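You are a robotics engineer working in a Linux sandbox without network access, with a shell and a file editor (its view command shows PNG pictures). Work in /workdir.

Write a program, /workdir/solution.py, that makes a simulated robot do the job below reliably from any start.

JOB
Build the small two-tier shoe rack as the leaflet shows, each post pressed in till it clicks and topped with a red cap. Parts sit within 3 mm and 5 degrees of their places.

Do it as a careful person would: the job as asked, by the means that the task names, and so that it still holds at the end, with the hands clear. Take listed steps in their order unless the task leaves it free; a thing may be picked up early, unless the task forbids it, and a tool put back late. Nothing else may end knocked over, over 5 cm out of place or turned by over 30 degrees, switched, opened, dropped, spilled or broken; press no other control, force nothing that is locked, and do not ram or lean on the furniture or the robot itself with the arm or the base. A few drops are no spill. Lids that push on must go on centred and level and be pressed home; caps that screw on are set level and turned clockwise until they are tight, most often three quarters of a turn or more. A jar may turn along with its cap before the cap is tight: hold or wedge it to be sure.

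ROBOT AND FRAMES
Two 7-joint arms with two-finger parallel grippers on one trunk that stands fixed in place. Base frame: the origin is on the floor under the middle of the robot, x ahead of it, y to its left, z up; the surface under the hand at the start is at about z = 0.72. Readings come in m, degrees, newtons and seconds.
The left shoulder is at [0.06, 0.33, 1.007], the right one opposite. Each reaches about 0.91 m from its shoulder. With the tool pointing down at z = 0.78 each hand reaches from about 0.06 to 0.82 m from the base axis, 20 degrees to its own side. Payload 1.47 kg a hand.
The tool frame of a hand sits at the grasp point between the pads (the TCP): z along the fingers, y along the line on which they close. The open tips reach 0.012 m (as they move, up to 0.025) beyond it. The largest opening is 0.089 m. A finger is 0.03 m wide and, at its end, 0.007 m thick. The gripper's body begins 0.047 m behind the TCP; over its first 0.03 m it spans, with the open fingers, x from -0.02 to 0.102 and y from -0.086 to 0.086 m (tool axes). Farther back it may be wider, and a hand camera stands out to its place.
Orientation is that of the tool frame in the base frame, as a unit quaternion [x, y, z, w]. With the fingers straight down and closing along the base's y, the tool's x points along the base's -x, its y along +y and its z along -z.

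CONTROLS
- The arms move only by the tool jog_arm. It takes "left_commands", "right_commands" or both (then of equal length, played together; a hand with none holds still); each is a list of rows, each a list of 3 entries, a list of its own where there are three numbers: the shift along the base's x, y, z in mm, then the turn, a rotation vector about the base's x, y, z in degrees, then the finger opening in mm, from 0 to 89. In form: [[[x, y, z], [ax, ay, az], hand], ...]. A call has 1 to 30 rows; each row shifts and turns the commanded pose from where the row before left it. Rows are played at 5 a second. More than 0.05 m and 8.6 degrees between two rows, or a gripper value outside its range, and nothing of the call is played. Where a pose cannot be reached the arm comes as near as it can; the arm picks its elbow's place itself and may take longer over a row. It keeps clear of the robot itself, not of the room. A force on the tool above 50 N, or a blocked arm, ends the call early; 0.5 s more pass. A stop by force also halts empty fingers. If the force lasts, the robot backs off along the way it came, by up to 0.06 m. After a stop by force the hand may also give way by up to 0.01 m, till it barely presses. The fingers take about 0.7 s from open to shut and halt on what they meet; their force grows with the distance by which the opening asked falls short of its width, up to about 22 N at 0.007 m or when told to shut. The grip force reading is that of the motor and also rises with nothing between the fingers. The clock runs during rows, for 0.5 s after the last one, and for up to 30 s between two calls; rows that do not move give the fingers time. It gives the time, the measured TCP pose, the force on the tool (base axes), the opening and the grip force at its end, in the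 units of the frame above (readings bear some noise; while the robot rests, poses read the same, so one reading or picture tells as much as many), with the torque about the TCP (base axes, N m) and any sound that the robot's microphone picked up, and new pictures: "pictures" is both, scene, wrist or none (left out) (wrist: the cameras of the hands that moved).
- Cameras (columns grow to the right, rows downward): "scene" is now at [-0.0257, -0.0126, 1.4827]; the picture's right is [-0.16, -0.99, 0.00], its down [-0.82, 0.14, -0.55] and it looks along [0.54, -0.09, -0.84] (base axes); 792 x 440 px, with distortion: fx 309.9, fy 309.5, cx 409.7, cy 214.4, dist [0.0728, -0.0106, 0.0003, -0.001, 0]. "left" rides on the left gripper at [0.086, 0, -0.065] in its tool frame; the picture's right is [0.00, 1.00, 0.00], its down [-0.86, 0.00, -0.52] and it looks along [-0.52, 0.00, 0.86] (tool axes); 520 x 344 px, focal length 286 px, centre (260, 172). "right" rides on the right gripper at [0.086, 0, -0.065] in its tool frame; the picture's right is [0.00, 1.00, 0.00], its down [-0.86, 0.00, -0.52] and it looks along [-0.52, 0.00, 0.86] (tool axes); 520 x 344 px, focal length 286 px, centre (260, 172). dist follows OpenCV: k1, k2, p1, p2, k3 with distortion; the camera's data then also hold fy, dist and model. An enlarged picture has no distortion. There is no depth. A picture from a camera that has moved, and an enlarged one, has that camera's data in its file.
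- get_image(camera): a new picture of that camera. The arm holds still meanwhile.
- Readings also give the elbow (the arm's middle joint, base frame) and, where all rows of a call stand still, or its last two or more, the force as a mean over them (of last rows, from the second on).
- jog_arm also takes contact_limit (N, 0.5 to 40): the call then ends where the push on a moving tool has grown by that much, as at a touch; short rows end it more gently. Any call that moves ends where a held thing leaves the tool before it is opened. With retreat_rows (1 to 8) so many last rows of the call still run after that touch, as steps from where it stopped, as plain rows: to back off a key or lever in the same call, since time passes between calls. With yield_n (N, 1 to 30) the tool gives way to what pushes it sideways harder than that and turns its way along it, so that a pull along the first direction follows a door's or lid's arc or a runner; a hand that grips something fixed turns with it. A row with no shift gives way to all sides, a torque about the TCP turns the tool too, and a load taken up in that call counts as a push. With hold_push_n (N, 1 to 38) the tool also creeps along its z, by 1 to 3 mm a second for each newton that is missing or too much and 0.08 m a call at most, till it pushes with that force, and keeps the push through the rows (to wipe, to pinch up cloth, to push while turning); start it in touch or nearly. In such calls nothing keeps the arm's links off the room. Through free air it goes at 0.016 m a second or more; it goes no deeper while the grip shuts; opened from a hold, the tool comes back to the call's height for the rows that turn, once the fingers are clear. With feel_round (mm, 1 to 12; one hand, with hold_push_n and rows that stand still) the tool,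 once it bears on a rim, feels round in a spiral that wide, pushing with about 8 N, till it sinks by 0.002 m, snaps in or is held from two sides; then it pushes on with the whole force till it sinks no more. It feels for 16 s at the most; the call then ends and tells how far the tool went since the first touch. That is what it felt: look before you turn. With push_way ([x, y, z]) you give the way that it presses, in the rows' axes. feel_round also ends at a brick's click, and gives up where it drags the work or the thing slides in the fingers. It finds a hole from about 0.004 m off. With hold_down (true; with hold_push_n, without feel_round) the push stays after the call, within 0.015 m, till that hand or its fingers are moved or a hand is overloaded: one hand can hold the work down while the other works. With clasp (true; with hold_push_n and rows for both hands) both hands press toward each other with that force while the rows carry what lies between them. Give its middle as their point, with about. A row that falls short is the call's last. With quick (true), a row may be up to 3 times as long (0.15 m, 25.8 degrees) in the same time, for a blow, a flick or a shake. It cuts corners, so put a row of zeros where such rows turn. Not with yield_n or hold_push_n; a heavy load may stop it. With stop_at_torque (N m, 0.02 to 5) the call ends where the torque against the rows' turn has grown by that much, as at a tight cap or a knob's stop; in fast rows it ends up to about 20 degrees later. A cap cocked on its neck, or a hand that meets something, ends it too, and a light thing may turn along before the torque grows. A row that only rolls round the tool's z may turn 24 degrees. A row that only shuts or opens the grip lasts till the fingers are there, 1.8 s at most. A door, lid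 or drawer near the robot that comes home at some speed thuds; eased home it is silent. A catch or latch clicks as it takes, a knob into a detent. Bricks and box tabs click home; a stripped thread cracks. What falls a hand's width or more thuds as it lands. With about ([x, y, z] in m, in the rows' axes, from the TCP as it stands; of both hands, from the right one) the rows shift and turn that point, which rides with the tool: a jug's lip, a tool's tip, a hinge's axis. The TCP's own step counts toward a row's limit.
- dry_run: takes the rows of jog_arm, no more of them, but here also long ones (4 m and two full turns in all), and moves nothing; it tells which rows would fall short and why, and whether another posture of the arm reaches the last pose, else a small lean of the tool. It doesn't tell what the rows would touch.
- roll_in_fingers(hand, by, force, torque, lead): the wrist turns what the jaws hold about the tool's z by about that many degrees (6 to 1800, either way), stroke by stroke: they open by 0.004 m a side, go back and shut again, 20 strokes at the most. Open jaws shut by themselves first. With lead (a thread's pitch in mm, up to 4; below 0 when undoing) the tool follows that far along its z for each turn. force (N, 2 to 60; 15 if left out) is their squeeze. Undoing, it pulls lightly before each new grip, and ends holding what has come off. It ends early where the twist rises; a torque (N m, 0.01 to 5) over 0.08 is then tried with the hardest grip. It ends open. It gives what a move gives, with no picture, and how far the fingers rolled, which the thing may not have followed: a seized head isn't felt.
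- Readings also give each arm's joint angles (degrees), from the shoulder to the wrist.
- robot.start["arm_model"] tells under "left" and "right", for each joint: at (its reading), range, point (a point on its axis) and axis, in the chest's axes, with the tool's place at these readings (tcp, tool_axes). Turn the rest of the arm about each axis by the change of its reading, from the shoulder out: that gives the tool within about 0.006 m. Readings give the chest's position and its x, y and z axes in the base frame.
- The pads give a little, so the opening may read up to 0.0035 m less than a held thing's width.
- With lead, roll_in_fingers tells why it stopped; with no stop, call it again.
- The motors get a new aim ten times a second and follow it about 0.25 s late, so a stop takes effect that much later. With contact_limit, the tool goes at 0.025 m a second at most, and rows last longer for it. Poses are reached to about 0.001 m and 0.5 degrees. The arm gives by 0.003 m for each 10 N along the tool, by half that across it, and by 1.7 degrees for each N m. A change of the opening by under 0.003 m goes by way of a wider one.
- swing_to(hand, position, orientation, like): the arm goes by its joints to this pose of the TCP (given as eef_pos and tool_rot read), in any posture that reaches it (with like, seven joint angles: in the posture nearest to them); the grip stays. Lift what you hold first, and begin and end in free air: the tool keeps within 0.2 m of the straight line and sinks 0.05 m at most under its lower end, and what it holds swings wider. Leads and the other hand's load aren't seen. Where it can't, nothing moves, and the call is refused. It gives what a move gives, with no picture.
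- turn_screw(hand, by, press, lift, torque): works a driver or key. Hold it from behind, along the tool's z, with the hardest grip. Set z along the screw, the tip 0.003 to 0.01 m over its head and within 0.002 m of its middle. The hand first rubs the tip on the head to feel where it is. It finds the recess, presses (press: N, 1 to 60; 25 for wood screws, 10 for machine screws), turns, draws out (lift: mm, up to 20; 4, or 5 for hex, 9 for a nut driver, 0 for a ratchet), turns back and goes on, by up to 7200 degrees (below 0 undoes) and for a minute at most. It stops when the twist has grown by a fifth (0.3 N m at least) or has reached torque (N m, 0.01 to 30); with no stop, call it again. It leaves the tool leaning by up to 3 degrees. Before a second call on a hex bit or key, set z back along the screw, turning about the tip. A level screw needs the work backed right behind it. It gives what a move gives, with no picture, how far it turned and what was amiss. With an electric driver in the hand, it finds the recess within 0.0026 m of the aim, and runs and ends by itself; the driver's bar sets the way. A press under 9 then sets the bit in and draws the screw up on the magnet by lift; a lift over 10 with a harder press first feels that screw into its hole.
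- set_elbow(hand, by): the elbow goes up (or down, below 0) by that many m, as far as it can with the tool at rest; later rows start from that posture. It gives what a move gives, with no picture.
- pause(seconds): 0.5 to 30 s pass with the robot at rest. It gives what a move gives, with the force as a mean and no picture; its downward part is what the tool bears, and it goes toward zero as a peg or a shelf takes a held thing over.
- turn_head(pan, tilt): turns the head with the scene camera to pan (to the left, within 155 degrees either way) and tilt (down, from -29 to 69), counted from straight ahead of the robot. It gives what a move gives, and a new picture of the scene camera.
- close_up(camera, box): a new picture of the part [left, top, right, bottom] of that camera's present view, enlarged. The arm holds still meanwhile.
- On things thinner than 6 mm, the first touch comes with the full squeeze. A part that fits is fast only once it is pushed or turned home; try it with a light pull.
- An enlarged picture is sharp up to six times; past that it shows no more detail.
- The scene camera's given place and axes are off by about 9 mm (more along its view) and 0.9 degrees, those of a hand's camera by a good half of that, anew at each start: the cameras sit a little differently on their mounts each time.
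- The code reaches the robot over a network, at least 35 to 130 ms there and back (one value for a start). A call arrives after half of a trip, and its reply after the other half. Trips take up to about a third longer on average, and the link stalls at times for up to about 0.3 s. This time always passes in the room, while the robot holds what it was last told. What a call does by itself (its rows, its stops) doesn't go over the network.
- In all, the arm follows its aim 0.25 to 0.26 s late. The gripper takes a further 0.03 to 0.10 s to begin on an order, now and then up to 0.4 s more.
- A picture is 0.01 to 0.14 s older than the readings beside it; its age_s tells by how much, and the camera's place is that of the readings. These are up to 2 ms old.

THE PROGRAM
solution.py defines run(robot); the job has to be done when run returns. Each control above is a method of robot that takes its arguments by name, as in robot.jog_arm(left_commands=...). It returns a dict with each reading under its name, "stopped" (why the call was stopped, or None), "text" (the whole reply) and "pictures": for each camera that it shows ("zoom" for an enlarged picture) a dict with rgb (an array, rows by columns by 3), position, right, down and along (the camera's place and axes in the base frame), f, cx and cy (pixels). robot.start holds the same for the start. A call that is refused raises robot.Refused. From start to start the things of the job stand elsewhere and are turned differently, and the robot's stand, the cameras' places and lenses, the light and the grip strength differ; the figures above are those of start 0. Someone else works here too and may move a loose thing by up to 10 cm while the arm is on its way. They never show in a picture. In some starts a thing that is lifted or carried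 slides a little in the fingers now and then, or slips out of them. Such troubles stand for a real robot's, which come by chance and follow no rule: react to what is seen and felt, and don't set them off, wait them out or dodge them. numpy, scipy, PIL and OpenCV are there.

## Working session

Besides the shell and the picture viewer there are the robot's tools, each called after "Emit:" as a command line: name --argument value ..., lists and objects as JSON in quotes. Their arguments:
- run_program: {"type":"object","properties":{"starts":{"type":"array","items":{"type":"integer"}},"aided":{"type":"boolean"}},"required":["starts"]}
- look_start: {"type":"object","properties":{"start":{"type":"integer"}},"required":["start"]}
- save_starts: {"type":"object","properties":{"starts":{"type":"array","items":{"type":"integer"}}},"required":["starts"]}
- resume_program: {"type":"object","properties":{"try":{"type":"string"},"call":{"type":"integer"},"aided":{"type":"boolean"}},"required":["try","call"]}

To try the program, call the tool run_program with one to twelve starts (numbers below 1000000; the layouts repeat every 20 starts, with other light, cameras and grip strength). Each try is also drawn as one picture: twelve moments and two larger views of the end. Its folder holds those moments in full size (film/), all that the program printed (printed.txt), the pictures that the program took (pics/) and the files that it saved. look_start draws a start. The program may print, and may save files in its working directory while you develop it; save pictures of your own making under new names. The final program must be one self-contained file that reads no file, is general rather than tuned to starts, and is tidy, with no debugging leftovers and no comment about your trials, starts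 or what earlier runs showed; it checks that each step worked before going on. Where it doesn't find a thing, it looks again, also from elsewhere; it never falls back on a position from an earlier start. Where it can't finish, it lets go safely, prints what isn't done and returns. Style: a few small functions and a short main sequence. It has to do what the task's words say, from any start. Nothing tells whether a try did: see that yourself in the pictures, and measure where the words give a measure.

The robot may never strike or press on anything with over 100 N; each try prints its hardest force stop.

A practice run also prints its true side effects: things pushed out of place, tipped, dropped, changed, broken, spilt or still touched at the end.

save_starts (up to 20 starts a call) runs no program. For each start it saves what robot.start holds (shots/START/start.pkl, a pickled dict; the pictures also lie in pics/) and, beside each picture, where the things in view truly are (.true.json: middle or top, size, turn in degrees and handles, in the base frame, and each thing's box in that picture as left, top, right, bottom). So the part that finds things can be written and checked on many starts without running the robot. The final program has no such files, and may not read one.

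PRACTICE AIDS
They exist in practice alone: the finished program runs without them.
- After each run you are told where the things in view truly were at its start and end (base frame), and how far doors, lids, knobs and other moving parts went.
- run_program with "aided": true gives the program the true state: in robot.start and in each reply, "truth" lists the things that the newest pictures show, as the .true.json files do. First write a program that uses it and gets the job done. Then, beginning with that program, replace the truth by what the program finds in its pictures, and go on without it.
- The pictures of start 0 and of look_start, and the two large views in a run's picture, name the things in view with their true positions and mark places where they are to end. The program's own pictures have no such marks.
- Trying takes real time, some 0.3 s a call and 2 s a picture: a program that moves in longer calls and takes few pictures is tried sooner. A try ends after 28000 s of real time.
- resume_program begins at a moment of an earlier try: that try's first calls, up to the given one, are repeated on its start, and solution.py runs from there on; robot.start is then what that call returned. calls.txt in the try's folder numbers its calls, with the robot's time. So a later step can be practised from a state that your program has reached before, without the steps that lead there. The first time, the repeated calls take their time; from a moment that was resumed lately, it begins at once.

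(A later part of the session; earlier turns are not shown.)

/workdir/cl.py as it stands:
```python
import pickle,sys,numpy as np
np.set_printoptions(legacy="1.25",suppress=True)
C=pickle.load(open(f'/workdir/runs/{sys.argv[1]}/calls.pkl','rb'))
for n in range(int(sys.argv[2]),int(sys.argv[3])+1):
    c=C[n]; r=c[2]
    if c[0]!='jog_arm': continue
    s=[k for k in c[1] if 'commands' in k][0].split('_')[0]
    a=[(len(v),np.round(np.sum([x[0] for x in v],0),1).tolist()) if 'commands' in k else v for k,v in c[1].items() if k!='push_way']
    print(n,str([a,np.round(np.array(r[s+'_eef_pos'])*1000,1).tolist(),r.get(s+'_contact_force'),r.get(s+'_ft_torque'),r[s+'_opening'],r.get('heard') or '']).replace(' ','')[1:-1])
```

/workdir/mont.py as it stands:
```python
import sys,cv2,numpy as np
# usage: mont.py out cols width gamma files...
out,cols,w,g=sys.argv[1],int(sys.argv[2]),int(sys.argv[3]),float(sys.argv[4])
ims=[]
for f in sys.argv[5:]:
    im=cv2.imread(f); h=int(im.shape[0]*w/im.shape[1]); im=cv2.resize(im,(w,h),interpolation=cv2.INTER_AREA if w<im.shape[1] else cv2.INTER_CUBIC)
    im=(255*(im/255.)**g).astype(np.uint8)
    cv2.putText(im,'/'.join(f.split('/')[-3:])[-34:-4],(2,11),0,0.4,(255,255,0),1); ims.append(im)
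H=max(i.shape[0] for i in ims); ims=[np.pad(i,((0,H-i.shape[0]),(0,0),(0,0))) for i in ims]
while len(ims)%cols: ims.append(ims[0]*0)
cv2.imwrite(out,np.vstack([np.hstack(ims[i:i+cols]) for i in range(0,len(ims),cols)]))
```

```bash
cd /workdir; cat src/5_*.py
```

```text
# ---------------------------------------------------------------- choosing grasps and ways

TRAVEL_HEIGHT = 0.215  # of the lowest point of a hand, over the board
ROBOT_FRONT = 0.13     # how far the trunk and the arms' bases stand out
SPINS = [pose(turn=angle * X) for angle in range(0, 360, 15)]


def grasps(part, board, rough):
    """Tool poses from which the part can be gripped, each with a cost for being off its middle.

    Rough ones do only for moving it to a better place.
    """
    kind, axis = part.kind, part.pose[:3, 0]
    yaws, tilts, rolls, shifts = range(0, 360, 15), (0, 12, 24, -12, -24), (0,), (0,)
    if abs(axis[2]) < 0.7:
        yaws = np.degrees(np.arctan2(axis[1], axis[0])) + np.array([0, 180])
        rolls += (10, -10, 20, -20) * (kind is ROD)
        shifts += (0.02, -0.02) * (kind is RAIL)
        if rough and kind is not CAP:
            shifts += tuple(np.linspace(-1, 1, 11) * (kind.half - 0.008) - kind.pinch)
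    if axis[2] < 0.7 and kind in (POST, CAP) or rough:
        tilts += (36, 44, 52, 60)
    fingers = np.vstack([box(*ranges) for ranges in finger_boxes(kind.opening)[:2]])
    tools, costs = [], []
    for yaw, tilt, roll, shift in product(yaws, tilts, rolls, shifts):
        pinch = apply(part.pose, [(kind.pinch + shift) * X])[0]
        tool = shifted(tool_turn(yaw, tilt) @ pose(turn=roll * X), pinch) @ pose(-0.013 * Z)
        tips = apply(tool, fingers * (1, 0, 1))[:, 2].min()
        lift = max(pinch[2] - kind.depth - tips, board + 0.002 - apply(tool, fingers)[:, 2].min())
        tools.append(shifted(tool, lift * (Z - tool[:3, 1] * tool[2, 1])))
        costs.append(20 * abs(shift + kind.pinch * rough))
    return np.array(tools), np.array(costs)


def centred(grip):
    """A part's pose in the tool's frame once the pads have centred it and squared it up."""
    along, across = unit(grip[:3, 0] * (1, 0, 1)), np.copysign(1, grip[1, 1]) * Y
    return pose_of_axes(grip[:3, 3] * (1, 0, 1), along, across, np.cross(along, across))


def equivalents(kind, frames):
    """The poses in which a part of this kind fills these places equally well."""
    turns = SPINS if kind.round else [pose()]
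    if kind is ROD:
        turns = turns + [HALF_TURN @ turn for turn in turns]
    return np.array([frame @ turn for frame in frames for turn in turns])


@dataclass
class Plan:
    cost: float
    hand: Hand
    part: Part
    grasp: np.ndarray


class Planner:
    """Weighs tool poses by reach, tilt, twist and the room around the hand."""

    def __init__(self, bench):
        self.bench = bench
        self.balked = []  # tool poses at which the fingers met something unknown
        self.variety = 0  # grows with each setback, so that the next try goes another way
        self.chance = np.random.default_rng(0)

    def whim(self, count):
        return self.variety * self.chance.random(count)

    def high_enough(self, tools):
        """How far tool poses must rise to pass over the rack."""
        corners = np.vstack([box(*ranges) for ranges in hand_boxes(0.04)])
        return self.bench.board + TRAVEL_HEIGHT - apply(tools, corners)[..., 2].min(-1)

    def ways_out(self, tools, kind, slanted):
        """For each pose, the one just clear of the part's seat, and the one at travel height."""
        clear = shifted(tools, (kind.engage + 0.008) * Z)
        away = tools[..., :3, 2] / np.minimum(tools[..., 2:3, 2], -0.3) if slanted else Z
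        return clear, shifted(clear, np.maximum(self.high_enough(clear), 0)[..., None] * away)

    def room(self, hand, tools, opening, balls):
        """The least gap around the hand and the forearm in each pose."""
        boxes = hand_boxes(opening)
        nearest = apply(tools, np.vstack([box(*ranges) for ranges in boxes[4:]])).min(-2)
        over_board, ahead = nearest[:, 2] - self.bench.board - 0.008, nearest[:, 0] - ROBOT_FRONT
        wrist = hand.posture(tools)[0]
        forearm = np.stack([wrist + share * (hand.shoulder + 0.15 * Z - wrist)
                            for share in (0, 0.12, 0.24)], axis=1)
        tall = balls[balls[:, 2] > self.bench.board + 0.02]
        beside = (norm(forearm[:, :, None] - tall[:, :3], axis=-1) - tall[:, 3]).min((1, 2)) - 0.06
        return np.minimum.reduce([box_gaps(tools, boxes, balls), over_board, ahead, beside])

    def costs(self, hand, stages, opening, balls):
        """The cost of each option, given as poses at its stages; infinite where it can't be done."""
        _, spare, twist = hand.posture(stages)
        tilt = np.degrees(np.arccos(np.clip(-stages[0, :, 2, 2], -1, 1)))
        spare, folded, cost = spare.min(0), spare.max(0), np.full(stages.shape[1], np.inf)
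        fine = (spare > 0.006) & (folded < 0.505) & (tilt < 62)
        if fine.any():
            room = np.min([self.room(hand, tools[fine], opening, balls) for tools in stages], axis=0)
            cost[fine] = np.where(room > -0.005, 2 * np.maximum(1 - room / 0.012, 0) ** 2, np.inf)
        strain = np.maximum(1 - spare / 0.035, 0) ** 2 + np.maximum((folded - 0.46) / 0.045, 0) ** 2
        other_arm = norm(stages[0, :, :2, 3] - hand.shoulder[:2] * (1, -1), axis=-1)
        strain += np.maximum((0.3 - other_arm) / 0.06, 0) ** 2
        return cost + tilt / 40 + strain - 0.4 * spare + 0.2 + 0.7 * (twist[0] / 180) ** 6

    def approaches(self, hand, tools, kind, balls):
        """For each tool pose its cost and the poses on the better way out."""
        options = []
        for slanted in (False, True):
            clear, high = self.ways_out(tools, kind, slanted)
            stages = np.array([tools, clear, (2 * clear + high) / 3, (clear + 2 * high) / 3, high])
            options.append((self.costs(hand, stages, kind.opening, balls) + 0.05 * slanted, high))
            if options[0][0].min() < 0.6 and len(tools) > 1:
                break
        costs, highs = (np.array(values) for values in zip(*options))
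        return costs.min(0), clear, highs[costs.argmin(0), np.arange(len(tools))]

    def landing(self, hand, part, grip, goals, near=None):
        """The best tool pose that puts the part at one of the goals: cost, pose, clear, high."""
        tools = goals @ inv(grip)
        tools = tools[tools[:, 2, 2] < -0.45]
        if not len(tools):
            return np.inf, None, None, None
        costs, clear, high = self.approaches(hand, tools, part.kind, self.bench.balls(but=part))
        if near is not None:
            costs = costs + [norm(turn_between(near, tool)) / 60 for tool in tools]
        best = costs.argmin()
        return costs[best], tools[best], clear[best], high[best]

    def plan(self, parts, goals, hands, rough=False):
        """The best way to bring one of the parts to one of the goals, or None."""
        options = []
        for hand, part in product(hands, parts):
            tools, extra = grasps(part, self.bench.board, rough)
            extra = extra + 1.5 * distance(part.pose, goals[0]) + self.whim(len(tools))
            for balked in self.balked:
                extra += 2 * (distance(balked, part.pose) < 0.09) * (tools[:, :3, 1] @ balked[:3, 1]) ** 4
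            costs = extra + self.approaches(hand, tools, part.kind, self.bench.balls(but=part))[0]
            options += [Plan(cost, hand, part, tool) for cost, tool in zip(costs, tools)
                        if np.isfinite(cost)]
        best, weighed = None, {}
        for option in sorted(options, key=lambda option: option.cost):
            if best and option.cost > best.cost:
                break
            grip = inv(option.grasp) @ option.part.pose
            key = (option.hand, *np.round(grip[:3, 0], 1), *np.round(grip[:3, 3], 2))
            if key not in weighed:
                weighed[key] = self.landing(option.hand, option.part, grip, goals)[0]
            option.cost += weighed[key]
            if option.cost < (best.cost if best else np.inf):
                best = option
        return best

    def viewpoints(self, hand, point, part=None, standoff=0.3, unlike=()):
        """Tool poses at travel height whose camera looks at the point, with their costs."""
        cameras = np.array([tool_turn(yaw, tilt) @ HAND_CAMERA
                            for yaw in range(0, 360, 30) for tilt in (-12, 0, 15, 30)])
        sight = cameras[:, :3, 2]
        tools = shifted(cameras, point - cameras[:, :3, 3] - standoff * sight) @ inv(HAND_CAMERA)
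        tools = shifted(tools, np.maximum(self.high_enough(tools), 0)[:, None] * sight / sight[:, 2:])
        balls = self.bench.balls(part)
        costs = self.costs(hand, tools[None], WIDE_OPEN, balls + (0, 0, 0, 0.01))
        slant = np.degrees(np.arccos(-sight[:, 2]))
        for view in unlike:
            costs += 4 * (sight @ unit(point - view.pose[:3, 3]) > 0.92)
        for weight, length in ((1, standoff + 0.01), (0.5, 0.5)) if part is not None else ():
            line = [((-0.008, 0.008), (-0.008, 0.008), (0, length))]
            costs += weight * (box_gaps(tools @ HAND_CAMERA, line, balls) < 0.004)
        if part is not None and part.kind is POST and part.stands:
            costs += np.maximum(30 - slant, 0) / 8
        elif part is not None and part.kind is CAP or standoff > 0.3:
            costs += slant / 25
        return tools, costs + self.whim(len(tools))

    def way(self, hand, end, load=None):
        """Targets that bring the hand, and its load, safely to the end."""
        start, balls = hand.pose, self.bench.balls(but=load and load.part)
        vias = [(*apply(self.bench.rack, [(x, y, 0)])[0, :2], max(start[2, 3], end[2, 3]) + up)
                for up in (0, 0.07, 0.14) for x in (0, -0.2, 0.06) for y in (0, -0.24, 0.24)]
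        ways = sorted(([shifted(tool, via - tool[:3, 3]) for tool in (start, end)] + [end]
                       for via in vias),
                      key=lambda way: distance(start, way[0]) + distance(way[0], end))
        best = -np.inf, None
        for way in [[end]] + ways:
            poses = hand.route(way, 0.02)
            gaps = self.room(hand, poses, float(hand.reading("opening")), balls)
            if load:
                gaps = np.minimum(gaps, box_gaps(poses @ load.grip, load.part.kind.bulk, balls))
            margins = np.minimum(gaps, hand.posture(poses)[1] + 0.012)
            best = max(best, (margins.min(), way), key=lambda option: option[0])
            if best[0] > min(0.018, margins[0] - 0.003, margins[-1] - 0.003):
                break
        return best[1]
```

```bash
cd /workdir; cat src/6_*.py
```

```text
# ---------------------------------------------------------------- the job

ATTEMPTS = 12  # setbacks allowed for one seat
OVERLOADS = 4  # stops by force allowed in all
HEAD_POSES = ((0, 55), (25, 50), (-25, 50), (0, 40), (0, 66))


@dataclass
class Load:
    """A part in the fingers."""
    hand: Hand
    part: Part
    grip: np.ndarray   # its pose in the tool's frame
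    place: np.ndarray  # where it lay
    grasp: np.ndarray  # the tool's pose as it was gripped


class Builder:
    def __init__(self, robot):
        self.rig = Rig(robot)
        self.bench = Bench(self.rig)
        self.planner = Planner(self.bench)
        self.load = None

    def hand_near(self, frame):
        return self.rig.hand("left" if frame[1, 3] > 0 else "right")

    def travel(self, hand, end):
        """Brings one hand to a pose at travel height, with the other one out of the way."""
        for other in self.rig.hands:
            if other is not hand:
                self.park(other)
        arrived = hand.move(*self.planner.way(hand, end, self.load))
        self.check_load()
        if not arrived:
            raise Setback("the arm was stopped on its way")

    def rise(self, hand):
        lift = self.planner.high_enough(hand.pose)
        if lift > 0.005:
            hand.move(shifted(hand.pose, lift * Z), step=0.02)

    def park(self, hand):
        for _ in range(2):
            if distance(hand.pose, hand.rest) > 0.03:
                self.rise(hand)
                hand.move(*self.planner.way(hand, hand.rest))
                if distance(hand.pose, hand.rest) < 0.2:  # a swing by the joints needs room
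                    hand.unfold()

    def check_load(self):
        if self.load and (self.load.hand.asked or self.load.hand.reading("opening") < 0.003):
            hand, kind, self.load = self.load.hand, self.load.part.kind, None
            hand.fingers(kind.opening)
            raise Setback(f"a {kind.name} is not in the fingers")

    def rack_view(self, camera, extra=()):
        corners = apply(self.bench.rack, box((-0.13, 0.13), (-0.165, 0.165), (0, 0.2)))
        return self.bench.note_clutter(self.rig.view(camera, [*corners, *extra]), rack=False)

    def locate_rack(self, first):
        """Turns the head, from this one of its poses on, until it finds the lower tier; faces that."""
        bench, rig = self.bench, self.rig
        for pan, tilt in np.roll(HEAD_POSES, -first, axis=0).tolist():
            rig.call("turn_head", pan=pan, tilt=tilt)
            whole = View(rig.pictures["scene"], pose())
            middle = whole.point_at(whole.centre, BOARD_HEIGHT)
            view = rig.view("scene", box((-0.3, 0.3), (-0.45, 0.45), (0,)) + middle)
            if bench.find_rack(view, grid(middle, 0.33, 0.45, BOARD_HEIGHT + 0.012)):
                bench.origin = bench.rack
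                bearing = np.degrees(np.arctan2(bench.rack[1, 3], bench.rack[0, 3]))
                rig.call("turn_head", pan=20 * int(bearing / 20), tilt=55)
                return bench.find_leaflet(rig.view("scene", bench.area()))
        raise Setback("the lower tier was not found")

    def prepare(self, setbacks):
        """Clears the view, finds the rack and calibrates the three cameras on it."""
        bench, rig = self.bench, self.rig
        for hand in rig.hands:
            here = hand.pose
            hand.move(shifted(here, (min(0.4 - here[0, 3], 0), 0, max(1.07 - here[2, 3], 0))))
            hand.unfold()
        rig.mounts = {camera: pose() for camera in rig.mounts}
        self.locate_rack(first=setbacks)
        views = [self.rack_view("scene")]
        for hand in rig.hands:
            views += self.views_round_rack(hand)
        self.park(rig.hands[-1])
        slack = {"left": (0.005, 0.5), "right": (0.005, 0.5), "scene": (0.01, 1)}
        if bench.calibrate(views, slack, (0.015, 0.015, 0.0003, 0.02, 0.02, 2),
                           (0.03, 0.006, 0.004, 0.002, 0.0012, 0.0012),
                           [bench.rack_edges(view) for view in views]) < 0.65:
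            raise Setback("the cameras do not agree on the rack")
        bench.origin = bench.rack
        bench.find_leaflet(rig.view("scene", bench.area()))

    def views_round_rack(self, hand):
        """Pictures of the rack from all round, by turns slanted and from above."""
        tools, costs = self.planner.viewpoints(hand, self.bench.rack[:3, 3] + 0.02 * Z)
        twists, tilts = hand.posture(tools)[2], np.degrees(np.arcsin(tools[:, 2, 0]))
        views = []
        for twist, tilt in ((-130, -12), (-65, 30), (0, -12), (65, 30), (130, -12)):
            self.travel(hand, tools[np.argmin(costs + abs(twists - twist) / 40 + abs(tilts - tilt) / 12)])
            views.append(self.rack_view(hand.side))
        return views

    def look_around(self, kind, thorough):
        """Surveys the bench with the scene camera and, while such parts are missing, the hands'."""
        bench = self.bench
        for hand in self.rig.hands:
            self.park(hand)
        for sideways in ((-0.62, 0.02), (-0.08, 0.56)):
            bench.survey(self.rig.view("scene", bench.area(sideways)), kind)
        for y, x in product((-0.42, -0.22, 0, 0.22, 0.42), (-0.12, 0.08)):
            if not bench.loose_parts(kind) or thorough and bench.missing(kind):
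                spot = bench.origin @ pose((x, y, 0))
                hand = self.face(self.hand_near(spot), spot[:3, 3], standoff=0.4)
                if hand:
                    bench.survey(self.rig.view(hand.side, apply(spot, box(*[(-1, 1)] * 3))), kind)

    def face(self, preferred, point, near=None, **options):
        """Points a hand's camera at a spot. Gives the hand that did, or None if neither can."""
        near, choices = preferred.pose if near is None else near, []
        for hand in self.rig.hands:
            tools, costs = self.planner.viewpoints(hand, point, **options)
            costs += [norm(turn_between(near, tool)) / 120 for tool in tools] if hand is preferred else 2
            choices.append((costs.min(), hand, tools[costs.argmin()]))
        cost, hand, tool = min(choices, key=lambda choice: choice[0])
        if np.isfinite(cost):
            hand.asked = WIDE_OPEN
            with suppress(Setback):  # a picture from short of that pose may do as well
                self.travel(hand, tool)
            return hand
        return None

    def part_view(self, camera, part, margin=0.015):
        corners = np.vstack([part.balls()[:, :3] + shift for shift in box(*[(-1, 1)] * 3)
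                             * (part.kind.radius + margin)])
        return self.bench.note_clutter(self.rig.view(camera, corners), but=part)

    def examine(self, part, hand, grasp):
        """Takes a close look at the part from two sides before it is gripped."""
        views = []
        for _ in range(2):
            hand = self.face(hand, part.pose[:3, 3], grasp, part=part, unlike=views)
            if not hand:
                raise Setback(f"no way to look at a {part.kind.name}")
            views.append(self.part_view(hand.side, part, 0.025))
        seen = pin_down(part, views, self.rig.pictures["scene"]["position"], self.bench.board)
        if seen and (part.kind is not RAIL or notch_evidence(seen.pose, views) > 0.3):
            part.pose = seen.pose
            return
        self.bench.loose.remove(part)
        self.bench.refuted.append(part)
        raise Setback("a rail shows no notches" if seen else f"a {part.kind.name} is not where it was")

    def still_there(self, hand, part):
        """A last look before the fingers go down. A rod's tips show only to the scene camera."""
        camera, slack = ("scene", 0.003) if part.kind is ROD else (hand.side, 0.001)
        views = [self.part_view(camera, part)]
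        frame = fit(part.shape, part.pose, views, (slack,) * 3 + (0.5,) * 3)
        hidden = part.kind is ROD and not any(views[0].shows(end[None]) for end in part.spine()[::2])
        return hidden or support(part.shape, frame, views) > 0.5

    def pick(self, plan):
        hand, part, grasp = plan.hand, plan.part, plan.grasp
        kind = part.kind
        _, (clear,), (high,) = self.planner.approaches(hand, grasp[None], kind,
                                                       self.bench.balls(but=part))
        hand.asked = kind.opening
        self.travel(hand, high)
        above = shifted(grasp, 0.03 * Z)
        hand.move(clear if clear[2, 3] > above[2, 3] else above, step=0.025)
        hand.settle(above)
        if not self.still_there(hand, part):
            hand.move(high, step=0.025)
            raise Setback(f"a {kind.name} has moved")
        if not hand.lower(0.03, force=4, step=0.003):
            hand.move(shifted(hand.pose, 0.001 * Z))
        if hand.pose[2, 3] - grasp[2, 3] > kind.slack:
            self.planner.balked.append(grasp)
            hand.move(clear, high, step=0.025)
            raise Setback(f"the fingers did not get down beside a {kind.name}")
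        hand.fingers(0)
        self.bench.loose.remove(part)
        self.bench.taken.append(Part(kind, part.pose))
        self.load = Load(hand, part, centred(inv(hand.pose) @ part.pose), part.pose, hand.pose)
        if not hand.holds(kind):
            hand.fingers(kind.opening)
        hand.move(clear, step=0.008)
        hand.move(high, step=0.025)
        self.check_load()

    def measure_load(self):
        """Sees how the part sits in the fingers, and whether the rack has moved."""
        hand, part, grip = self.load.hand, self.load.part, self.load.grip
        kind, tool = part.kind, hand.pose
        part.pose = tool @ grip
        views = [self.rack_view("scene", part.balls()[:, :3] + 0.03 * Z), self.rack_view(hand.side)]
        for view in views:
            view.cluttered |= view.mask_of(part.bodies(), 4)
        self.bench.follow_rack(views)
        views = views[:1] + ([] if kind is ROD else [self.part_view(hand.side, part)])
        for view in views:
            self.bench.note_clutter(view, steel=kind is ROD)
        part.pose, share = held_pose(kind, tool, grip, views)
        self.check_load()
        if share < 0.35 or not hand.holds(kind):
            raise Setback(f"the {kind.name} in the fingers was not made out")
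        was_lying = not Part(kind, self.load.place).stands
        if (kind is RAIL and notch_evidence(part.pose, views) < -0.2 or kind is POST and was_lying
                and held_pose(kind, tool, grip @ HALF_TURN, views)[1] > share + 0.08):
            raise Setback(f"the {kind.name} is the wrong way round")
        self.load.grip = inv(tool) @ part.pose

    def landing(self, frame, near=None):
        """The tool poses that bring the held part to this pose: at it, just clear, and high above."""
        load = self.load
        goals = equivalents(load.part.kind, [frame])
        cost, *poses = self.planner.landing(load.hand, load.part, load.grip, goals, near)
        if not np.isfinite(cost):
            raise Setback(f"the {load.part.kind.name} cannot be brought to its place as it is held")
        return poses

    def set_in(self, seat):
        """Puts the held part into a seat of the rack and presses it home."""
        hand, kind, bench = self.load.hand, self.load.part.kind, self.bench
        in_sight = tool_turn(180) if kind is CAP else None  # the gripper then hides it least
        for attempt in range(2 if kind is CAP else 4):  # a cap that catches tilts in the fingers
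            tool, clear, high = self.landing(bench.rack @ kind.seats[seat], in_sight)
            aside = (bench.rack[:3, 3] - tool[:3, 3]) * (0, 0.35, 0) * (kind is POST)
            self.travel(hand, shifted(high, aside))
            self.measure_load()
            tool, clear, high = self.landing(bench.rack @ kind.seats[seat], hand.pose)
            self.travel(hand, high)
            self.rig.sounds.clear()
            hand.settle(shifted(tool, (kind.engage + 0.004) * Z))
            self.check_load()
            if self.slides_in(tool, feel=attempt > 0) and self.pressed_home(tool):
                return self.release(clear, high)
            hand.move(clear, high, step=0.008)
            self.check_load()
        raise Setback(f"a {kind.name} would not go in")

    def slides_in(self, tool, feel):
        """Lowers the held part gently to near this tool pose, easing it in where it catches."""
        hand, kind = self.load.hand, self.load.part.kind

        def caught():
            short = hand.pose[2, 3] - tool[2, 3] > (0.004 if kind is ROD else 0.006)
            return short and not self.rig.clicked()

        if hand.lower(0.012, force=kind.push - 2, step=0.001):
            hand.lower(kind.engage - 0.007, force=kind.push - 1, step=0.002)
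        for ease in (False, True, True):
            if ease and caught():
                hand.press(kind.push, slide=self.way_to_give())
            sinking = True
            while caught() and sinking:
                sinking = hand.press(kind.push)
        if caught() and feel and kind is not ROD:
            hand.press(kind.push, feel_round=3)
        return not caught()

    def way_to_give(self):
        """How a caught part should shift: as a chamfer pushes it; a rod also away from its high end."""
        hand = self.load.hand
        shift = np.clip(0.0004 * hand.reading("contact_force") * (1, 1, 0), -0.002, 0.002)
        if self.load.part.kind is ROD:
            axis = (hand.pose @ self.load.grip)[:3, 0]
            lever = axis @ np.cross(Z, hand.reading("ft_torque"))
            shift -= 0.003 * np.clip(lever / 0.12, -1, 1) * axis
        return shift

    def pressed_home(self, tool):
        hand, kind = self.load.hand, self.load.part.kind
        for force in (kind.push, 2 * kind.push):
            hand.press(force)
            if self.rig.clicked() or kind is not POST and hand.pose[2, 3] - tool[2, 3] < 0.0025:
                return True
        return False

    def release(self, clear, high):
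        """Takes the weight off the part, opens the fingers and rises."""
        hand, kind, self.load = self.load.hand, self.load.part.kind, None
        hand.play([(0.00025 * max(hand.reading("contact_force")[2] - 1, 0) * Z, 0 * Z)])
        hand.fingers(kind.opening)
        hand.move(shifted(hand.pose, (clear[2, 3] - hand.pose[2, 3]) * Z), high, step=0.02)

    def set_down(self, place):
        """Lays the held part down in this pose."""
        hand, part, grip = self.load.hand, self.load.part, self.load.grip
        tool, clear, high = self.landing(place, self.load.grasp)
        self.travel(hand, high)
        hand.settle(clear)
        hand.lower(clear[2, 3] - tool[2, 3] + 0.004, force=3, step=0.002)
        self.bench.loose.append(Part(part.kind, hand.pose @ grip))
        self.release(clear, high)

    def put_back(self):
        """Returns a held part to where it lay: as it was last seen to be held, or else as gripped."""
        if self.load:
            self.rise(self.load.hand)
            with suppress(Setback):
                self.set_down(self.load.place)
        if self.load:
            self.load.grip = inv(self.load.grasp) @ self.load.place
            self.set_down(self.load.place)

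    def free_places(self, part):
        """Poses in which the part could rest on the board, roomy ones near the rack first."""
        kind, origin = part.kind, self.bench.origin
        spots = box(np.arange(-0.18, 0.1, 0.0175), np.arange(-0.35, 0.36, 0.035), (kind.radius,))
        frames = np.array([pose(spot, yaw * Z) for spot in spots for yaw in (0, 90)])
        ends = apply(frames, [-kind.half * X, kind.half * X])[..., 0]
        frames = origin @ frames[(ends.min(1) > -0.2) & (ends.max(1) < 0.125)]
        gaps = box_gaps(frames, kind.bulk, self.bench.balls(but=part))
        remote = norm(frames[:, :2, 3] - apply(origin, [-0.16 * X])[0, :2], axis=1)
        places = []
        for k in np.argsort(0.05 * remote - np.minimum(gaps, 0.03)):
            if gaps[k] > 0.012 and len(places) < 5 and all(distance(frames[k], p) > 0.1 for p in places):
                places.append(frames[k])
        stances = [pose(), HALF_TURN] + [UPRIGHT] * (kind is CAP)
        return [place @ stance for place in places for stance in stances]

    def choose(self, part, goals):
        """A plan that brings the part to one of the goals, or else to a place on the way there."""
        hands, kind = self.rig.hands, part.kind
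        best = self.planner.plan([part], goals, hands), None
        cost = best[0].cost if best[0] else np.inf
        self.bench.loose.remove(part)
        for place in self.free_places(part) if cost > 4 else []:
            onward = self.planner.plan([Part(kind, place)], goals, hands)
            first = onward and self.planner.plan([part], equivalents(kind, [place]), hands, True)
            if first and first.cost + onward.cost + 1 < cost:
                best, cost = (first, place), first.cost + onward.cost + 1
        if best[0] is None:
            raise Setback(f"a {kind.name} lies where the fingers cannot take it")
        self.bench.loose.append(part)
        return best

    def confirm(self, hand, kind, seat):
        """Looks, from up to three sides, whether a seat is filled; measures the rack anew with it."""
        bench, entry = self.bench, (kind, seat)
        bench.built += [entry] * (entry not in bench.built)
        point = (bench.rack @ kind.seats[seat])[:3, 3] - 0.04 * Z * (kind is POST)
        for turn in (0, 120, 120):
            hand = self.face(hand, point, pose(turn=turn * Z) @ hand.pose) or hand
            views = [self.rack_view("scene"), self.rack_view(hand.side)]
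            if bench.follow_rack(views) > 0.8:
                bench.calibrate(views, {"scene": (0.001, 0.1)}, FLAT_SLACK, (0.002, 0.0012))
            if bench.seated(kind, seat, views) > 0.5:
                return True
        bench.built.remove(entry)
        return False

    def add_part(self, kind, seat):
        """Takes one part a stage further: into its seat or, where need be, to a better place."""
        parts = self.bench.loose_parts(kind)
        if not parts:
            self.bench.refuted.clear()
            raise Setback(f"no {kind.name} was found")
        parts = [part for part in parts if self.bench.on_rack(part)] or parts
        goals = equivalents(kind, [self.bench.rack @ kind.seats[seat]])
        plan = self.planner.plan(parts, goals, self.rig.hands)
        part = plan.part if plan else parts[0]
        self.examine(part, plan.hand if plan else self.hand_near(part.pose), plan and plan.grasp)
        plan, stop = self.choose(part, goals)
        self.pick(plan)
        if stop is not None:
            return self.set_down(stop)
        self.set_in(seat)
        if not self.confirm(plan.hand, kind, seat):
            raise Setback(f"a {kind.name} does not sit in its place")

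    def review(self):
        """Checks the record of what is built, closely wherever the scene camera disagrees."""
        bench = self.bench
        for hand in self.rig.hands:
            self.park(hand)
        views = [self.rack_view("scene")]
        bench.follow_rack(views)
        current = (bench.next_seat() or [CAP])[0]
        for kind, seat in bench.built + [(current, seat) for seat in bench.open_seats(current)]:
            if (bench.seated(kind, seat, views) > 0.45) != ((kind, seat) in bench.built):
                self.confirm(self.hand_near(kind.seats[seat]), kind, seat)

    def persist(self, step):
        """Runs step(number of setbacks so far) until it gets through, or has failed too often."""
        for setbacks in range(ATTEMPTS + 1):
            self.planner.variety = min(0.3 * setbacks, 1.5)
            try:
                self.put_back()
                return step(setbacks)
            except Setback as setback:
                if setbacks == ATTEMPTS or self.rig.overloads > OVERLOADS:
                    raise
                print(f"Trying again: {setback}.")

    def fill(self, kind, seat, setbacks):
        """Works at one seat for as long as it is the next, looking round first where that is due."""
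        if setbacks or seat == 0 or not self.bench.loose_parts(kind):
            self.review()
            if self.bench.next_seat() == (kind, seat):
                self.look_around(kind, thorough=kind is POST or setbacks > 0)
        for _ in range(3):
            if self.bench.next_seat() != (kind, seat):
                return
            self.add_part(kind, seat)

    def build(self):
        self.persist(self.prepare)
        for _ in range(2 * sum(len(kind.seats) for kind in STEPS)):
            if not self.bench.next_seat():
                self.persist(lambda _: self.review())
            if not self.bench.next_seat():
                return
            self.persist(partial(self.fill, *self.bench.next_seat()))

    def finish(self):
        """Leaves the hands empty and clear, and says how far the job got."""
        with suppress(Setback):
            self.put_back()
        if self.load:
            hand, above = self.load.hand, shifted(self.load.grasp, 0.2 * Z)
            hand.move(above)
            hand.lower(0.2, force=3, step=0.004)
            self.release(above, above)
        for hand in self.rig.hands if self.bench.origin is not None else ():
            self.park(hand)
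        left = [f"{len(self.bench.open_seats(kind))} {kind.name}(s)" for kind in STEPS
                if self.bench.open_seats(kind)]
        print("Not fitted: " + ", ".join(left) if left else "The shoe rack is built.")


def run(robot):
    builder = Builder(robot)
    try:
        builder.build()
    except Setback as reason:
        print(f"Stopped: {reason}.")
    builder.finish()
```

```bash
cd /workdir; ls runs | tail -15; ls runs/025_start87 | head -80; cat lg.sh; cat off.py; cat res.py; cat wrap.py
```

```text
024_start79
024_start84
024_start85
025_start80
025_start81
025_start82
025_start83
025_start86
025_start87
025_start88
025_start89
025_start90
025_start91
025_start92
025_start98
calls.pkl
calls.txt
dbg_035_cal0.jpg
dbg_035_cal1.jpg
dbg_035_cal10.jpg
dbg_035_cal2.jpg
dbg_035_cal3.jpg
dbg_035_cal4.jpg
dbg_035_cal5.jpg
dbg_035_cal6.jpg
dbg_035_cal7.jpg
dbg_035_cal8.jpg
dbg_035_cal9.jpg
dbg_038_survey0.jpg
dbg_039_survey0.jpg
dbg_044_look0.jpg
dbg_044_look1.jpg
dbg_052_last0.jpg
dbg_060_held0.jpg
dbg_060_held1.jpg
dbg_074_conf0.jpg
dbg_074_conf1.jpg
dbg_080_look0.jpg
dbg_080_look1.jpg
dbg_087_last0.jpg
dbg_095_held0.jpg
dbg_095_held1.jpg
dbg_109_conf0.jpg
dbg_109_conf1.jpg
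dbg_113_look0.jpg
dbg_113_look1.jpg
dbg_119_last0.jpg
dbg_127_held0.jpg
dbg_127_held1.jpg
dbg_141_conf0.jpg
dbg_141_conf1.jpg
dbg_145_look0.jpg
dbg_145_look1.jpg
dbg_152_last0.jpg
dbg_160_held0.jpg
dbg_160_held1.jpg
dbg_174_conf0.jpg
dbg_174_conf1.jpg
dbg_177_survey0.jpg
dbg_178_survey0.jpg
dbg_182_look0.jpg
dbg_182_look1.jpg
dbg_189_last0.jpg
dbg_193_survey0.jpg
dbg_194_survey0.jpg
dbg_198_look0.jpg
dbg_198_look1.jpg
dbg_205_last0.jpg
dbg_214_held0.jpg
dbg_214_held1.jpg
dbg_228_conf0.jpg
dbg_228_conf1.jpg
dbg_232_look0.jpg
dbg_232_look1.jpg
dbg_239_last0.jpg
dbg_245_survey0.jpg
dbg_246_survey0.jpg
dbg_250_look0.jpg
dbg_250_look1.jpg
dbg_258_last0.jpg
dbg_264_survey0.jpg
dbg_265_survey0.jpg
dbg_269_look0.jpg
dbg_269_look1.jpg
dbg_277_last0.jpg
dbg_285_survey0.jpg
dbg_286_survey0.jpg
dbg_290_look0.jpg
dbg_290_look1.jpg
dbg_298_last0.jpg
dbg_304_survey0.jpg
dbg_305_survey0.jpg
dbg_309_look0.jpg
dbg_309_look1.jpg
dbg_317_last0.jpg
#!/bin/bash
# lg.sh run [all]: the log without the routine lines
cd /workdir; python3 - "$@" <<'F'
import sys,re,glob
for d in sorted(glob.glob('runs/'+sys.argv[1]+'*' if '_' not in sys.argv[1] else 'runs/'+sys.argv[1])):
    print('==',d); L=open(d+'/log.txt').read().split('\n'); out=[]
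    lo,hi=(int(sys.argv[2]),int(sys.argv[3])) if len(sys.argv)>3 else (0,-1)
    for l in L:
        if not l.strip(): continue
        try: n=int(l.split()[0])
        except ValueError: out.append(l); continue
        full=lo<=n<=hi
        if hi>0 and not full: continue
        if re.search(r'survey \w+ missing',l) or re.search(r'review$',l): continue
        if not full:
            e=re.search(r'err\[([^]]*)\]',l); e=max(abs(float(x)) for x in e.group(1).split(',')) if e else 0
            f=lambda k:float(re.search(k+r' ([0-9.]+)',l).group(1)) if re.search(k+r' ([0-9.]+)',l) else 1
            if 'PICK' in l and e<1.5 and f('look')>.7 and 'via' not in l: last=l; continue
            if 'picked' in l and f('last')>.6: continue
            if ' held ' in l and 'slid [' in l and e<1.7 and max(float(x) for x in l.split('held')[1].split('slid')[0].split())>.7 and max(abs(float(x)) for x in re.search(r'slid \[([^]]*)\]',l).group(1).split(','))<2.5: continue
            if ' set ' in l and e<2 and f('conf')>.65 and max(abs(float(x)) for x in re.search(r'rack \[([^]]*)\]',l).group(1).split(','))<3: continue
            if '  short' in l and max(abs(float(x)) for x in re.search(r'\[([^]]*)\]',l).group(1).split(','))<8: continue
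            if 'survey' in l and n<42 or ' cal ' in l and e<1 and f('cal')>.8: continue
        out.append(re.sub(r' J\[.*','',l) if '  short' not in l else l)
    print('\n'.join(re.sub(r'\s+',' ',x.replace(', ',','))[:150] for x in out[:int(sys.argv[4]) if len(sys.argv)>4 else 45]))
F
"""Offline replay helpers."""
import pickle,sys,time,wrap,rack
from wrap import *
wrap.OUT=sys.stdout; wrap.DIR='/tmp'; install()
class Run:
    def __init__(s,name):
        s.d='/workdir/runs/'+name; s.C=pickle.load(open(s.d+'/calls.pkl','rb'))
    def reply(s,n):
        r=dict(s.C[n][2]); r['pictures']={k:dict(v,rgb=cv2.imread(f'{s.d}/v/{n:03d}_{k}.jpg')[...,::-1].copy()) for k,v in (r.get('pictures') or {}).items()}
        return r
    def at(s,n,state=None):
        """A builder as it was just before call n, whose robot replays the calls from n on."""
        class Rb:
            start=s.reply(0); Refused=RuntimeError; k=n
            def __getattr__(r,name):
                def f(**a):
                    while s.C[r.k][0]!=name: r.k+=1
                    r.k+=1; wrap.N[0]=r.k-1; return s.reply(r.k-1)
                return f
        b=Builder(Rb())
        for i in range(1,n):
            b.rig.readings.update(s.C[i][2])
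            if s.C[i][0]=='turn_head': b.rig.pictures.update(s.reply(i)['pictures'])
            if 'truth' in s.C[i][2] and s.C[i][2].get('pictures'): TRUTH['t']=s.C[i][2]['truth']
        restore(b,s.C[state or n][3]); return b
    def view(s,n,b=None):
        b=b or s.at(n); b.rig.robot.k=n; return b.rig.view(s.C[n][1]['camera'],[(0.5,0,.7),(.4,.1,.7)])
"""Resume helper: resumed(robot,'011_start9',293,fn) runs fn(builder) from just after that call."""
import sys,pickle,wrap,rack,cv2
from wrap import *
def resumed(robot,name,n,fn,state_n=None):
    d='/workdir/runs/'+name; C=pickle.load(open(d+'/calls.pkl','rb'))
    def reply(i):
        r=dict(C[i][2]); r['pictures']={k:dict(v,rgb=cv2.imread(f'{d}/v/{i:03d}_{k}.jpg')[...,::-1].copy()) for k,v in (r.get('pictures') or {}).items()}
        return r
    def main(p):
        now=p.start; p.start=reply(0); b=Builder(p); wrap.N[0]=n
        for i in range(1,n+1):
            b.rig.readings.update(C[i][2])
            if C[i][0]=='turn_head': b.rig.pictures.update(reply(i)['pictures'])
        b.rig.readings.update({k:v for k,v in now.items() if k!='pictures'})
        restore(b,C[state_n or n+1][3]); wrap.CALLS[:]=C[:n+1]
        fn(b)
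    wrap.run(robot,main)
"""Development wrapper: logs calls, estimates against the truth, and overlays."""
import pickle,time,traceback,os,numpy as np,cv2,rack
from rack import *
OUT=None; CALLS=[]; TRUTH={}; N=[0]; T=[0]; DIR='.'; B=[None]; LAST={}
KIND={k.name:k for k in STEPS}
def log(*a):
    OUT.write(f'{N[0]:3d} {T[0]:4.0f} '+' '.join(str(x) for x in a)+'\n'); OUT.flush()
def state(b):
    c=b.bench
    return dict(rack=c.rack,origin=c.origin,leaflet=c.leaflet,built=[(k.name,s) for k,s in c.built],loose=[(p.kind.name,p.pose.copy()) for p in c.loose],mounts=dict(b.rig.mounts),taken=[(p.kind.name,p.pose.copy()) for p in c.taken],
                load=b.load and (b.load.part.kind.name,b.load.grip.copy(),b.load.hand.side,b.load.place.copy(),b.load.grasp.copy()),asked=[h.asked for h in b.rig.hands])
def restore(b,s):
    c=b.bench; c.rack,c.origin,c.leaflet=s['rack'],s['origin'],s['leaflet']; c.built=[(KIND[k],i) for k,i in s['built']]; c.loose=[Part(KIND[k],p) for k,p in s['loose']]; b.rig.mounts=s['mounts']; c.taken=[Part(KIND[k],p) for k,p in s.get('taken',[])]
    L=s['load'] and (s['load']+('left',pose(),pose()))[:5]; b.load=L and Load(b.rig.hand(L[2]),Part(KIND[L[0]],pose()),L[1],L[3],L[4])
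    for h,a in zip(b.rig.hands,s['asked']): h.asked=a
def slim(r):
    r=dict(r); P={}
    for k,v in (r.get('pictures') or {}).items():
        os.makedirs(f'{DIR}/v',exist_ok=True); cv2.imwrite(f'{DIR}/v/{N[0]:03d}_{k}.jpg',v['rgb'][...,::-1],[1,97,cv2.IMWRITE_JPEG_SAMPLING_FACTOR,cv2.IMWRITE_JPEG_SAMPLING_FACTOR_444]); P[k]={a:b for a,b in v.items() if a!='rgb'}
    r['pictures']=P; return r
class Proxy:
    def __init__(s,robot): s.r=robot; s.start=robot.start; s.Refused=robot.Refused; CALLS.append(('start',{},slim(robot.start),None))
    def __getattr__(s,name):
        def f(**k):
            st=B[0] and state(B[0])
            try: r=getattr(s.r,name)(**k)
            except s.Refused as e: N[0]+=1; log('  REFUSED',name,str(e)[:200]); CALLS.append((name,k,{},st)); raise
            N[0]+=1; T[0]=r.get('time',T[0]); CALLS.append((name,k,slim(r),st))
            if r.get('pictures') and 'truth' in r: TRUTH['t']=r['truth']
            odd=[l for l in r['text'].split('\n') if l and not l.startswith(('left_','right_','left joints','right joints','time','chest','head')) and 'has an f' not in l and 'as much as was asked' not in l and l!='heard: snap' and 'since the first touch' not in l]
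            if odd: log('  !',name,' | '.join(odd)[:230])
            if N[0]%50==0: pickle.dump(CALLS,open(f'{DIR}/calls.pkl','wb'))
            return r
        return f
def mm(v): return np.round(np.array(v)*1000,1).tolist()
def err(name,T):
    L=[t for t in TRUTH.get('t',[]) if name in t['name']]
    if not L: return ''
    t=min(L,key=lambda t:norm(np.array(t['centre'])-T[:3,3])); d=T[:3,3]-t['centre']+((0,0,.021) if name=='tier' else 0*Z)
    return f"err{mm(d)}"+(f" y{t['yaw']:.0f}" if name in('rail','rod') else '')+(f" t{t['tilt']}" if t['tilt'] and name!='rod' else '')
def desc(T):
    el=np.degrees(np.arcsin(np.clip(T[2,0],-1,1)))
    return f'{np.round(T[:3,3]*1000).astype(int).tolist()}'+(f' az{np.degrees(np.arctan2(T[1,0],T[0,0])):.1f}' if abs(el)<80 else '')+f' el{el:.0f}'
def tool(T): return f'yaw{(np.degrees(np.arctan2(-T[0,1],T[1,1])))%360:.0f} tilt{np.degrees(np.arcsin(T[2,0])):.0f}'+(f' roll{np.degrees(np.arcsin(T[2,1])):.0f}' if abs(T[2,1])>.05 else '')
def J(h): return 'J'+str(np.round(h.reading('joint angles')).astype(int).tolist()).replace(' ','')
def draw(items,v,g=.7):
    im=(255*(v.rgb[...,::-1]/255.)**g).astype(np.uint8).copy(); im[v.covered>0]=im[v.covered>0]*.75+(50,0,0)
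    for shape,T in items:
        seen=inv(v.pose)@T; e=match_edges(shape,v,seen,.002); ok=(abs(e.misfit(v,seen))<np.maximum(.0008,e.scale))&(e.strength>0)
        for p,o in zip(v.pixels(apply(seen,e.points)),ok): cv2.circle(im,tuple(np.round(p*16).astype(int)),14,(0,255,0) if o else (255,0,255),-1,cv2.LINE_AA,4)
    return im
def save(tag,items,views):
    for k,v in enumerate(views): cv2.imwrite(f'{DIR}/dbg_{N[0]:03d}_{tag}{k}.jpg',draw(items,v))
def hook(owner,name,after=None,before=None,always=None):
    f=getattr(owner,name)
    def g(*a,**k):
        if before: before(*a,**k)
        try: r=f(*a,**k)
        except Setback:
            if always: always(*a,**k)
            raise
        if after: after(r,*a,**k)
        return r
    setattr(owner,name,g)
def install():
    Kind.__repr__=lambda k:k.name; Shape.__repr__=lambda k:"shape"; np.set_printoptions(legacy="1.25",suppress=True)
    hook(View,'__init__',lambda r,v,p,m:setattr(v,'rgb',p['rgb']))
    hook(Builder,'__init__',lambda r,b,*a:B.__setitem__(0,b))
    hook(rack,'support',lambda r,shape,frame,views,among=None,*a:among or LAST.update(s=r,shape=shape,frame=frame,views=views))
    hook(Setback,'__init__',lambda r,s,m:log('SETBACK',m))
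    def cal(r,b,views,ms,*a):
        if len(ms)>1 or r<.65: log('  cal',f'{r:.2f}',mm(b.rack[:3,3]),desc(b.rack),err('tier',b.rack),{c[0]:mm(b.rig.mounts[c][:3,3]) for c in ms} if len(ms)>1 else ''); save('cal',[(b.rack_shape(),b.rack)],views)
    hook(Bench,'calibrate',cal)
    hook(Bench,'find_leaflet',lambda r,b,v:support(LEAFLET,b.leaflet,[v])>.8 or log('  leaflet',desc(b.leaflet),f"{LAST['s']:.2f}"))
    def sur0(b,v,*a): LAST['loose']=list(b.loose)
    def sur(r,b,v,*a):
        f=lambda p:f"{p.kind.name}{np.round(p.pose[:2,3]*1000).astype(int).tolist()}".replace(' ','')+(f'{np.degrees(np.arctan2(p.pose[1,0],p.pose[0,0])):.0f}' if p.kind is RAIL else '')
        log('survey',v.camera,*['+'+f(p) for p in b.loose if p not in LAST['loose']],*['-'+f(p) for p in LAST['loose'] if p not in b.loose],'missing',[b.missing(k) for k in STEPS])
        v.cluttered=v.mask([]); save('survey',[(p.shape,p.pose) for p in b.loose],[v])
    hook(Bench,'survey',sur,sur0)
    def ch(r,b,p,goals): LAST['choice']=f"{p.kind.name} {b.bench.next_seat()[1]} {r[0].hand.side} {r[0].cost:.2f} {desc(r[0].part.pose)} {tool(r[0].grasp)} {'' if r[1] is None else 'via '+desc(r[1])}"
    hook(Builder,'choose',ch)
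    hook(rack,'refit',lambda r,p,views,*a:len(views)>1 and LAST.update(lv=views))
    def ex0(b,p):
        q=p; v=LAST.get('lv',[]); LAST['seen']=f"look {support(q.shape,q.pose,v):.2f} {err(q.kind.name,q.pose)}"; save('look',[(q.shape,q.pose)],v)
    hook(Builder,'examine',lambda r,b,p,*a:ex0(b,p),None,lambda b,p,*a:(ex0(b,p),log('  ',desc(p.pose),LAST['seen'])))
    hook(Builder,'choose',None,None,lambda b,p,*a:log('  ',desc(p.pose),LAST['seen']))
    hook(Builder,'pick',lambda r,b,p:log('  picked',LAST['last'],p.hand.reading('opening'),J(p.hand)),lambda b,p:log('PICK',LAST['choice'],LAST['seen']))
    def ml0(b): LAST['grip']=b.load.grip.copy()
    def ml(r,b):
        if not b.load: return
        p=b.load.part; h=b.load.hand; g=inv(h.pose)@p.pose; v=LAST['views']
        log('  held',*[f'{support(p.kind.shape,p.pose,[x]):.2f}' for x in v],'slid',mm(g[:3,3]-LAST['grip'][:3,3]),f"{turn_between(LAST['grip'],g)[1]:.1f}",err(p.kind.name,p.pose),tool(h.pose),J(h))
        save('held',[(p.kind.shape,p.pose)],v)
    hook(Builder,'measure_load',ml,ml0,lambda b:ml(0,b))
    hook(Hand,'lower',lambda r,h,d,force,step:r or log('    touch',mm(h.pose[2,3]),force))
    def mv(r,h,*t,**k):
        if not r or distance(h.pose,t[-1])>.004: log('    short',h.side,mm(h.pose[:3,3]-t[-1][:3,3]),f'{norm(turn_between(h.pose,t[-1])):.1f}',J(h))
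    hook(Hand,'move',mv)
    hook(Builder,'pressed_home',lambda r,b,t:LAST.update(pr=f"{r} {mm(b.load.hand.pose[:3,3]-t[:3,3])} F{b.load.hand.reading('contact_force').tolist()}") or r or log('  pressed',LAST['pr']))
    def sd(r,b,k,s,views):
        if len(views)==1: LAST.setdefault('rev',[]).append(f'{k.name[:2]}{r:.2f}'); return
        log('  set',LAST.pop('pr',''),'conf',f"{r:.2f}",err(k.name,b.rack@k.seats[s]),'rack',mm(b.rack[:2,3]-b.origin[:2,3])); save('conf',[(k.shape,LAST['frame'])],LAST['views'])
    hook(Bench,'seated',sd)
    hook(Builder,'review',lambda r,b:log('review',*[x for x in LAST.pop('rev',[]) if float(x[2:])<.7]))
    def fr(r,b,views):
        e=err('tier',b.rack)
        if r<.75 or (e and max(map(abs,eval(e.split(']')[0][3:]+']')[:2]))>1.6): log('  follow',f'{r:.2f}',e); save('fol',[(b.rack_shape(),b.rack)],views)
    hook(Bench,'follow_rack',fr)
    hook(Hand,'press',lambda r,h,f,*a,**k:LAST.get('z',0)-h.pose[2,3]>.003 and log('    pressed on',mm(LAST['z']-h.pose[2,3]),k),lambda h,f,*a,**k:LAST.update(z=h.pose[2,3]))
    def st(r,b,h,p):
        LAST['last']=f"last {LAST['s']:.2f}"
        save('last',[(p.shape,LAST['frame'])],LAST['views'])
    hook(Builder,'still_there',st)
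DROPS={}
def drops(plan):
    """plan: {kind name: [(nth pick, phase), ...]}; opens the fingers for a moment to stand in for a slip."""
    count={}; due=[None]; mv=Hand.move
    def before(b,p):
        k=p.part.kind.name; count[k]=count.get(k,0)+1; due[0]=dict(plan.get(k,[])).get(count[k]); LAST['moves']=0
    hook(Builder,'pick',None,before)
    def move(h,*t,step=0.04):
        b=B[0]
        if not(b and b.load and due[0] is not None): return mv(h,*t,step=step)
        LAST['moves']+=1; n,share=due[0]
        if LAST['moves']!=n: return mv(h,*t,step=step)
        due[0]=None; poses=h.route(t,step); k=max(1,int(share*(len(poses)-1)))
        rows=[[(1000*(q[:3,3]-p[:3,3])).tolist(),turn_between(p,q).tolist(),0 if i<k-1 else 1000*b.load.part.kind.width+6] for i,(p,q) in enumerate(zip(poses[:k+1],poses[1:k+1]))]
        rows+=[[[0,0,0],[0,0,0],rows[-1][2]]]*2+[[[0,0,0],[0,0,0],0]]*3
        for i in range(0,len(rows),30): h.rig.call('jog_arm',**{h.side+'_commands':rows[i:i+30]})
        h.fingers(0); log('DROP',b.load.part.kind.name,n,share,mm(h.pose[:3,3]-b.bench.rack[:3,3])); LAST['dropped']=b.load.part.kind.name; return False
    Hand.move=move
    def sur(r,b,v,kind):
        if LAST.get('dropped') and v.camera=='scene':
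            L=[t for t in TRUTH.get('t',[]) if kind.name in t['name'] and min(distance(pose(t['centre']),b.rack@s) for s in kind.seats)>.01 and (t['tilt']>(12 if kind is ROD else 1) or abs(t['centre'][2]-b.board-kind.heights[0])>.002 or kind is not POST and min([distance(pose(t['centre']),p.pose) for p in b.loose]+[1])>.01)]
            if L: log('  true',*[f"{mm(np.array(t['centre'])-b.rack[:3,3])}y{t['yaw']:.0f}t{t['tilt']}" for t in L]); LAST['dropped']=None
    hook(Bench,'survey',sur)
def run(robot,main=None):
    global OUT
    OUT=open(f'{DIR}/log.txt','w'); install(); DROPS and drops(DROPS); t=time.time(); c=time.process_time()
    try: (main or rack.run)(Proxy(robot))
    except Exception: log(traceback.format_exc()[-1500:]); print('CRASH')
    finally:
        log('END real',round(time.time()-t),'cpu',round(time.process_time()-c)); pickle.dump(CALLS,open(f'{DIR}/calls.pkl','wb'))
```

```bash
cd /workdir; ./lg.sh 025_start87 200 300 80
```

```text
== runs/025_start87
206 318 touch 765.9 4
210 324 picked last 0.96 0.0263
214 329 held 0.92 0.97 slid [-0.7,0.2,1.1] -0.1 yaw0 tilt0
225 346 short right [-0.0,0.2,-4.4] 0.2 J[38,42,31,62,-20,81,-114]
228 348 set True [0.8,0.2,-1.0] F[-1.4,-3.0,6.0] conf 0.95 rack [1.1,-0.0]
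232 357 PICK rail 1 right 4.17 [366,-107,741] az179.4 el-0 yaw179 tilt-0 look 0.83 
240 372 touch 771.9 4
242 375 SETBACK the fingers did not get down beside a rail
244 378 review ra0.08
247 385 short left [1.5,4.1,0.5] 0.4 J[26,26,28,86,-12,72,55]
250 388 PICK rail 1 right 6.23 [365,-107,741] az179.5 el0 yaw179 tilt-0 look 0.86 
259 410 touch 771.8 4
261 413 SETBACK the fingers did not get down beside a rail
263 417 review ra0.08
269 425 PICK rail 1 right 8.22 [366,-107,741] az179.4 el-0 yaw359 tilt-0 look 0.87 
278 446 touch 772.0 4
280 449 SETBACK the fingers did not get down beside a rail
284 458 review ra0.07
290 468 PICK rail 1 right 10.45 [366,-107,741] az179.6 el-0 yaw180 tilt-0 look 0.83 
299 490 touch 771.9 4
```

```bash
cd /workdir; python3 mont.py m.jpg 2 700 0.7 runs/025_start87/dbg_232_look0.jpg runs/025_start87/dbg_232_look1.jpg runs/025_start87/dbg_239_last0.jpg runs/025_start87/dbg_245_survey0.jpg; python3 cl.py 025_start87 236 242
```

```text
236 [(1,[-0.1,0.5,-0.8])],[385.6,-107.9,786.6],[0.0,0.6,0.0],[0.02,-0.01,-0.02],0.0315,''
237 [(1,[0.0,0.5,0.2])],[386.0,-106.4,786.7],[-0.8,0.0,0.8],[0.01,0.01,-0.01],0.0315,''
238 [(1,[-0.3,-0.5,0.1])],[384.4,-107.5,787.7],[0.4,0.9,-0.2],[-0.03,0.01,0.01],0.0315,''
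240 [(11,[0.0,0.0,-30.0]),4],[384.9,-108.3,771.9],[0.1,-0.7,0.3],[0.0,-0.04,-0.02],0.0315,''
241 [(1,[0.0,0.0,1.0])],[385.0,-108.0,773.2],[0.3,0.3,-0.1],[0.04,0.0,0.02],0.0315,''
242 [(9,[0.6,0.8,196.1])],[385.8,-107.6,969.3],[0.1,-0.2,0.3],[-0.02,0.03,-0.02],0.0315,''
```

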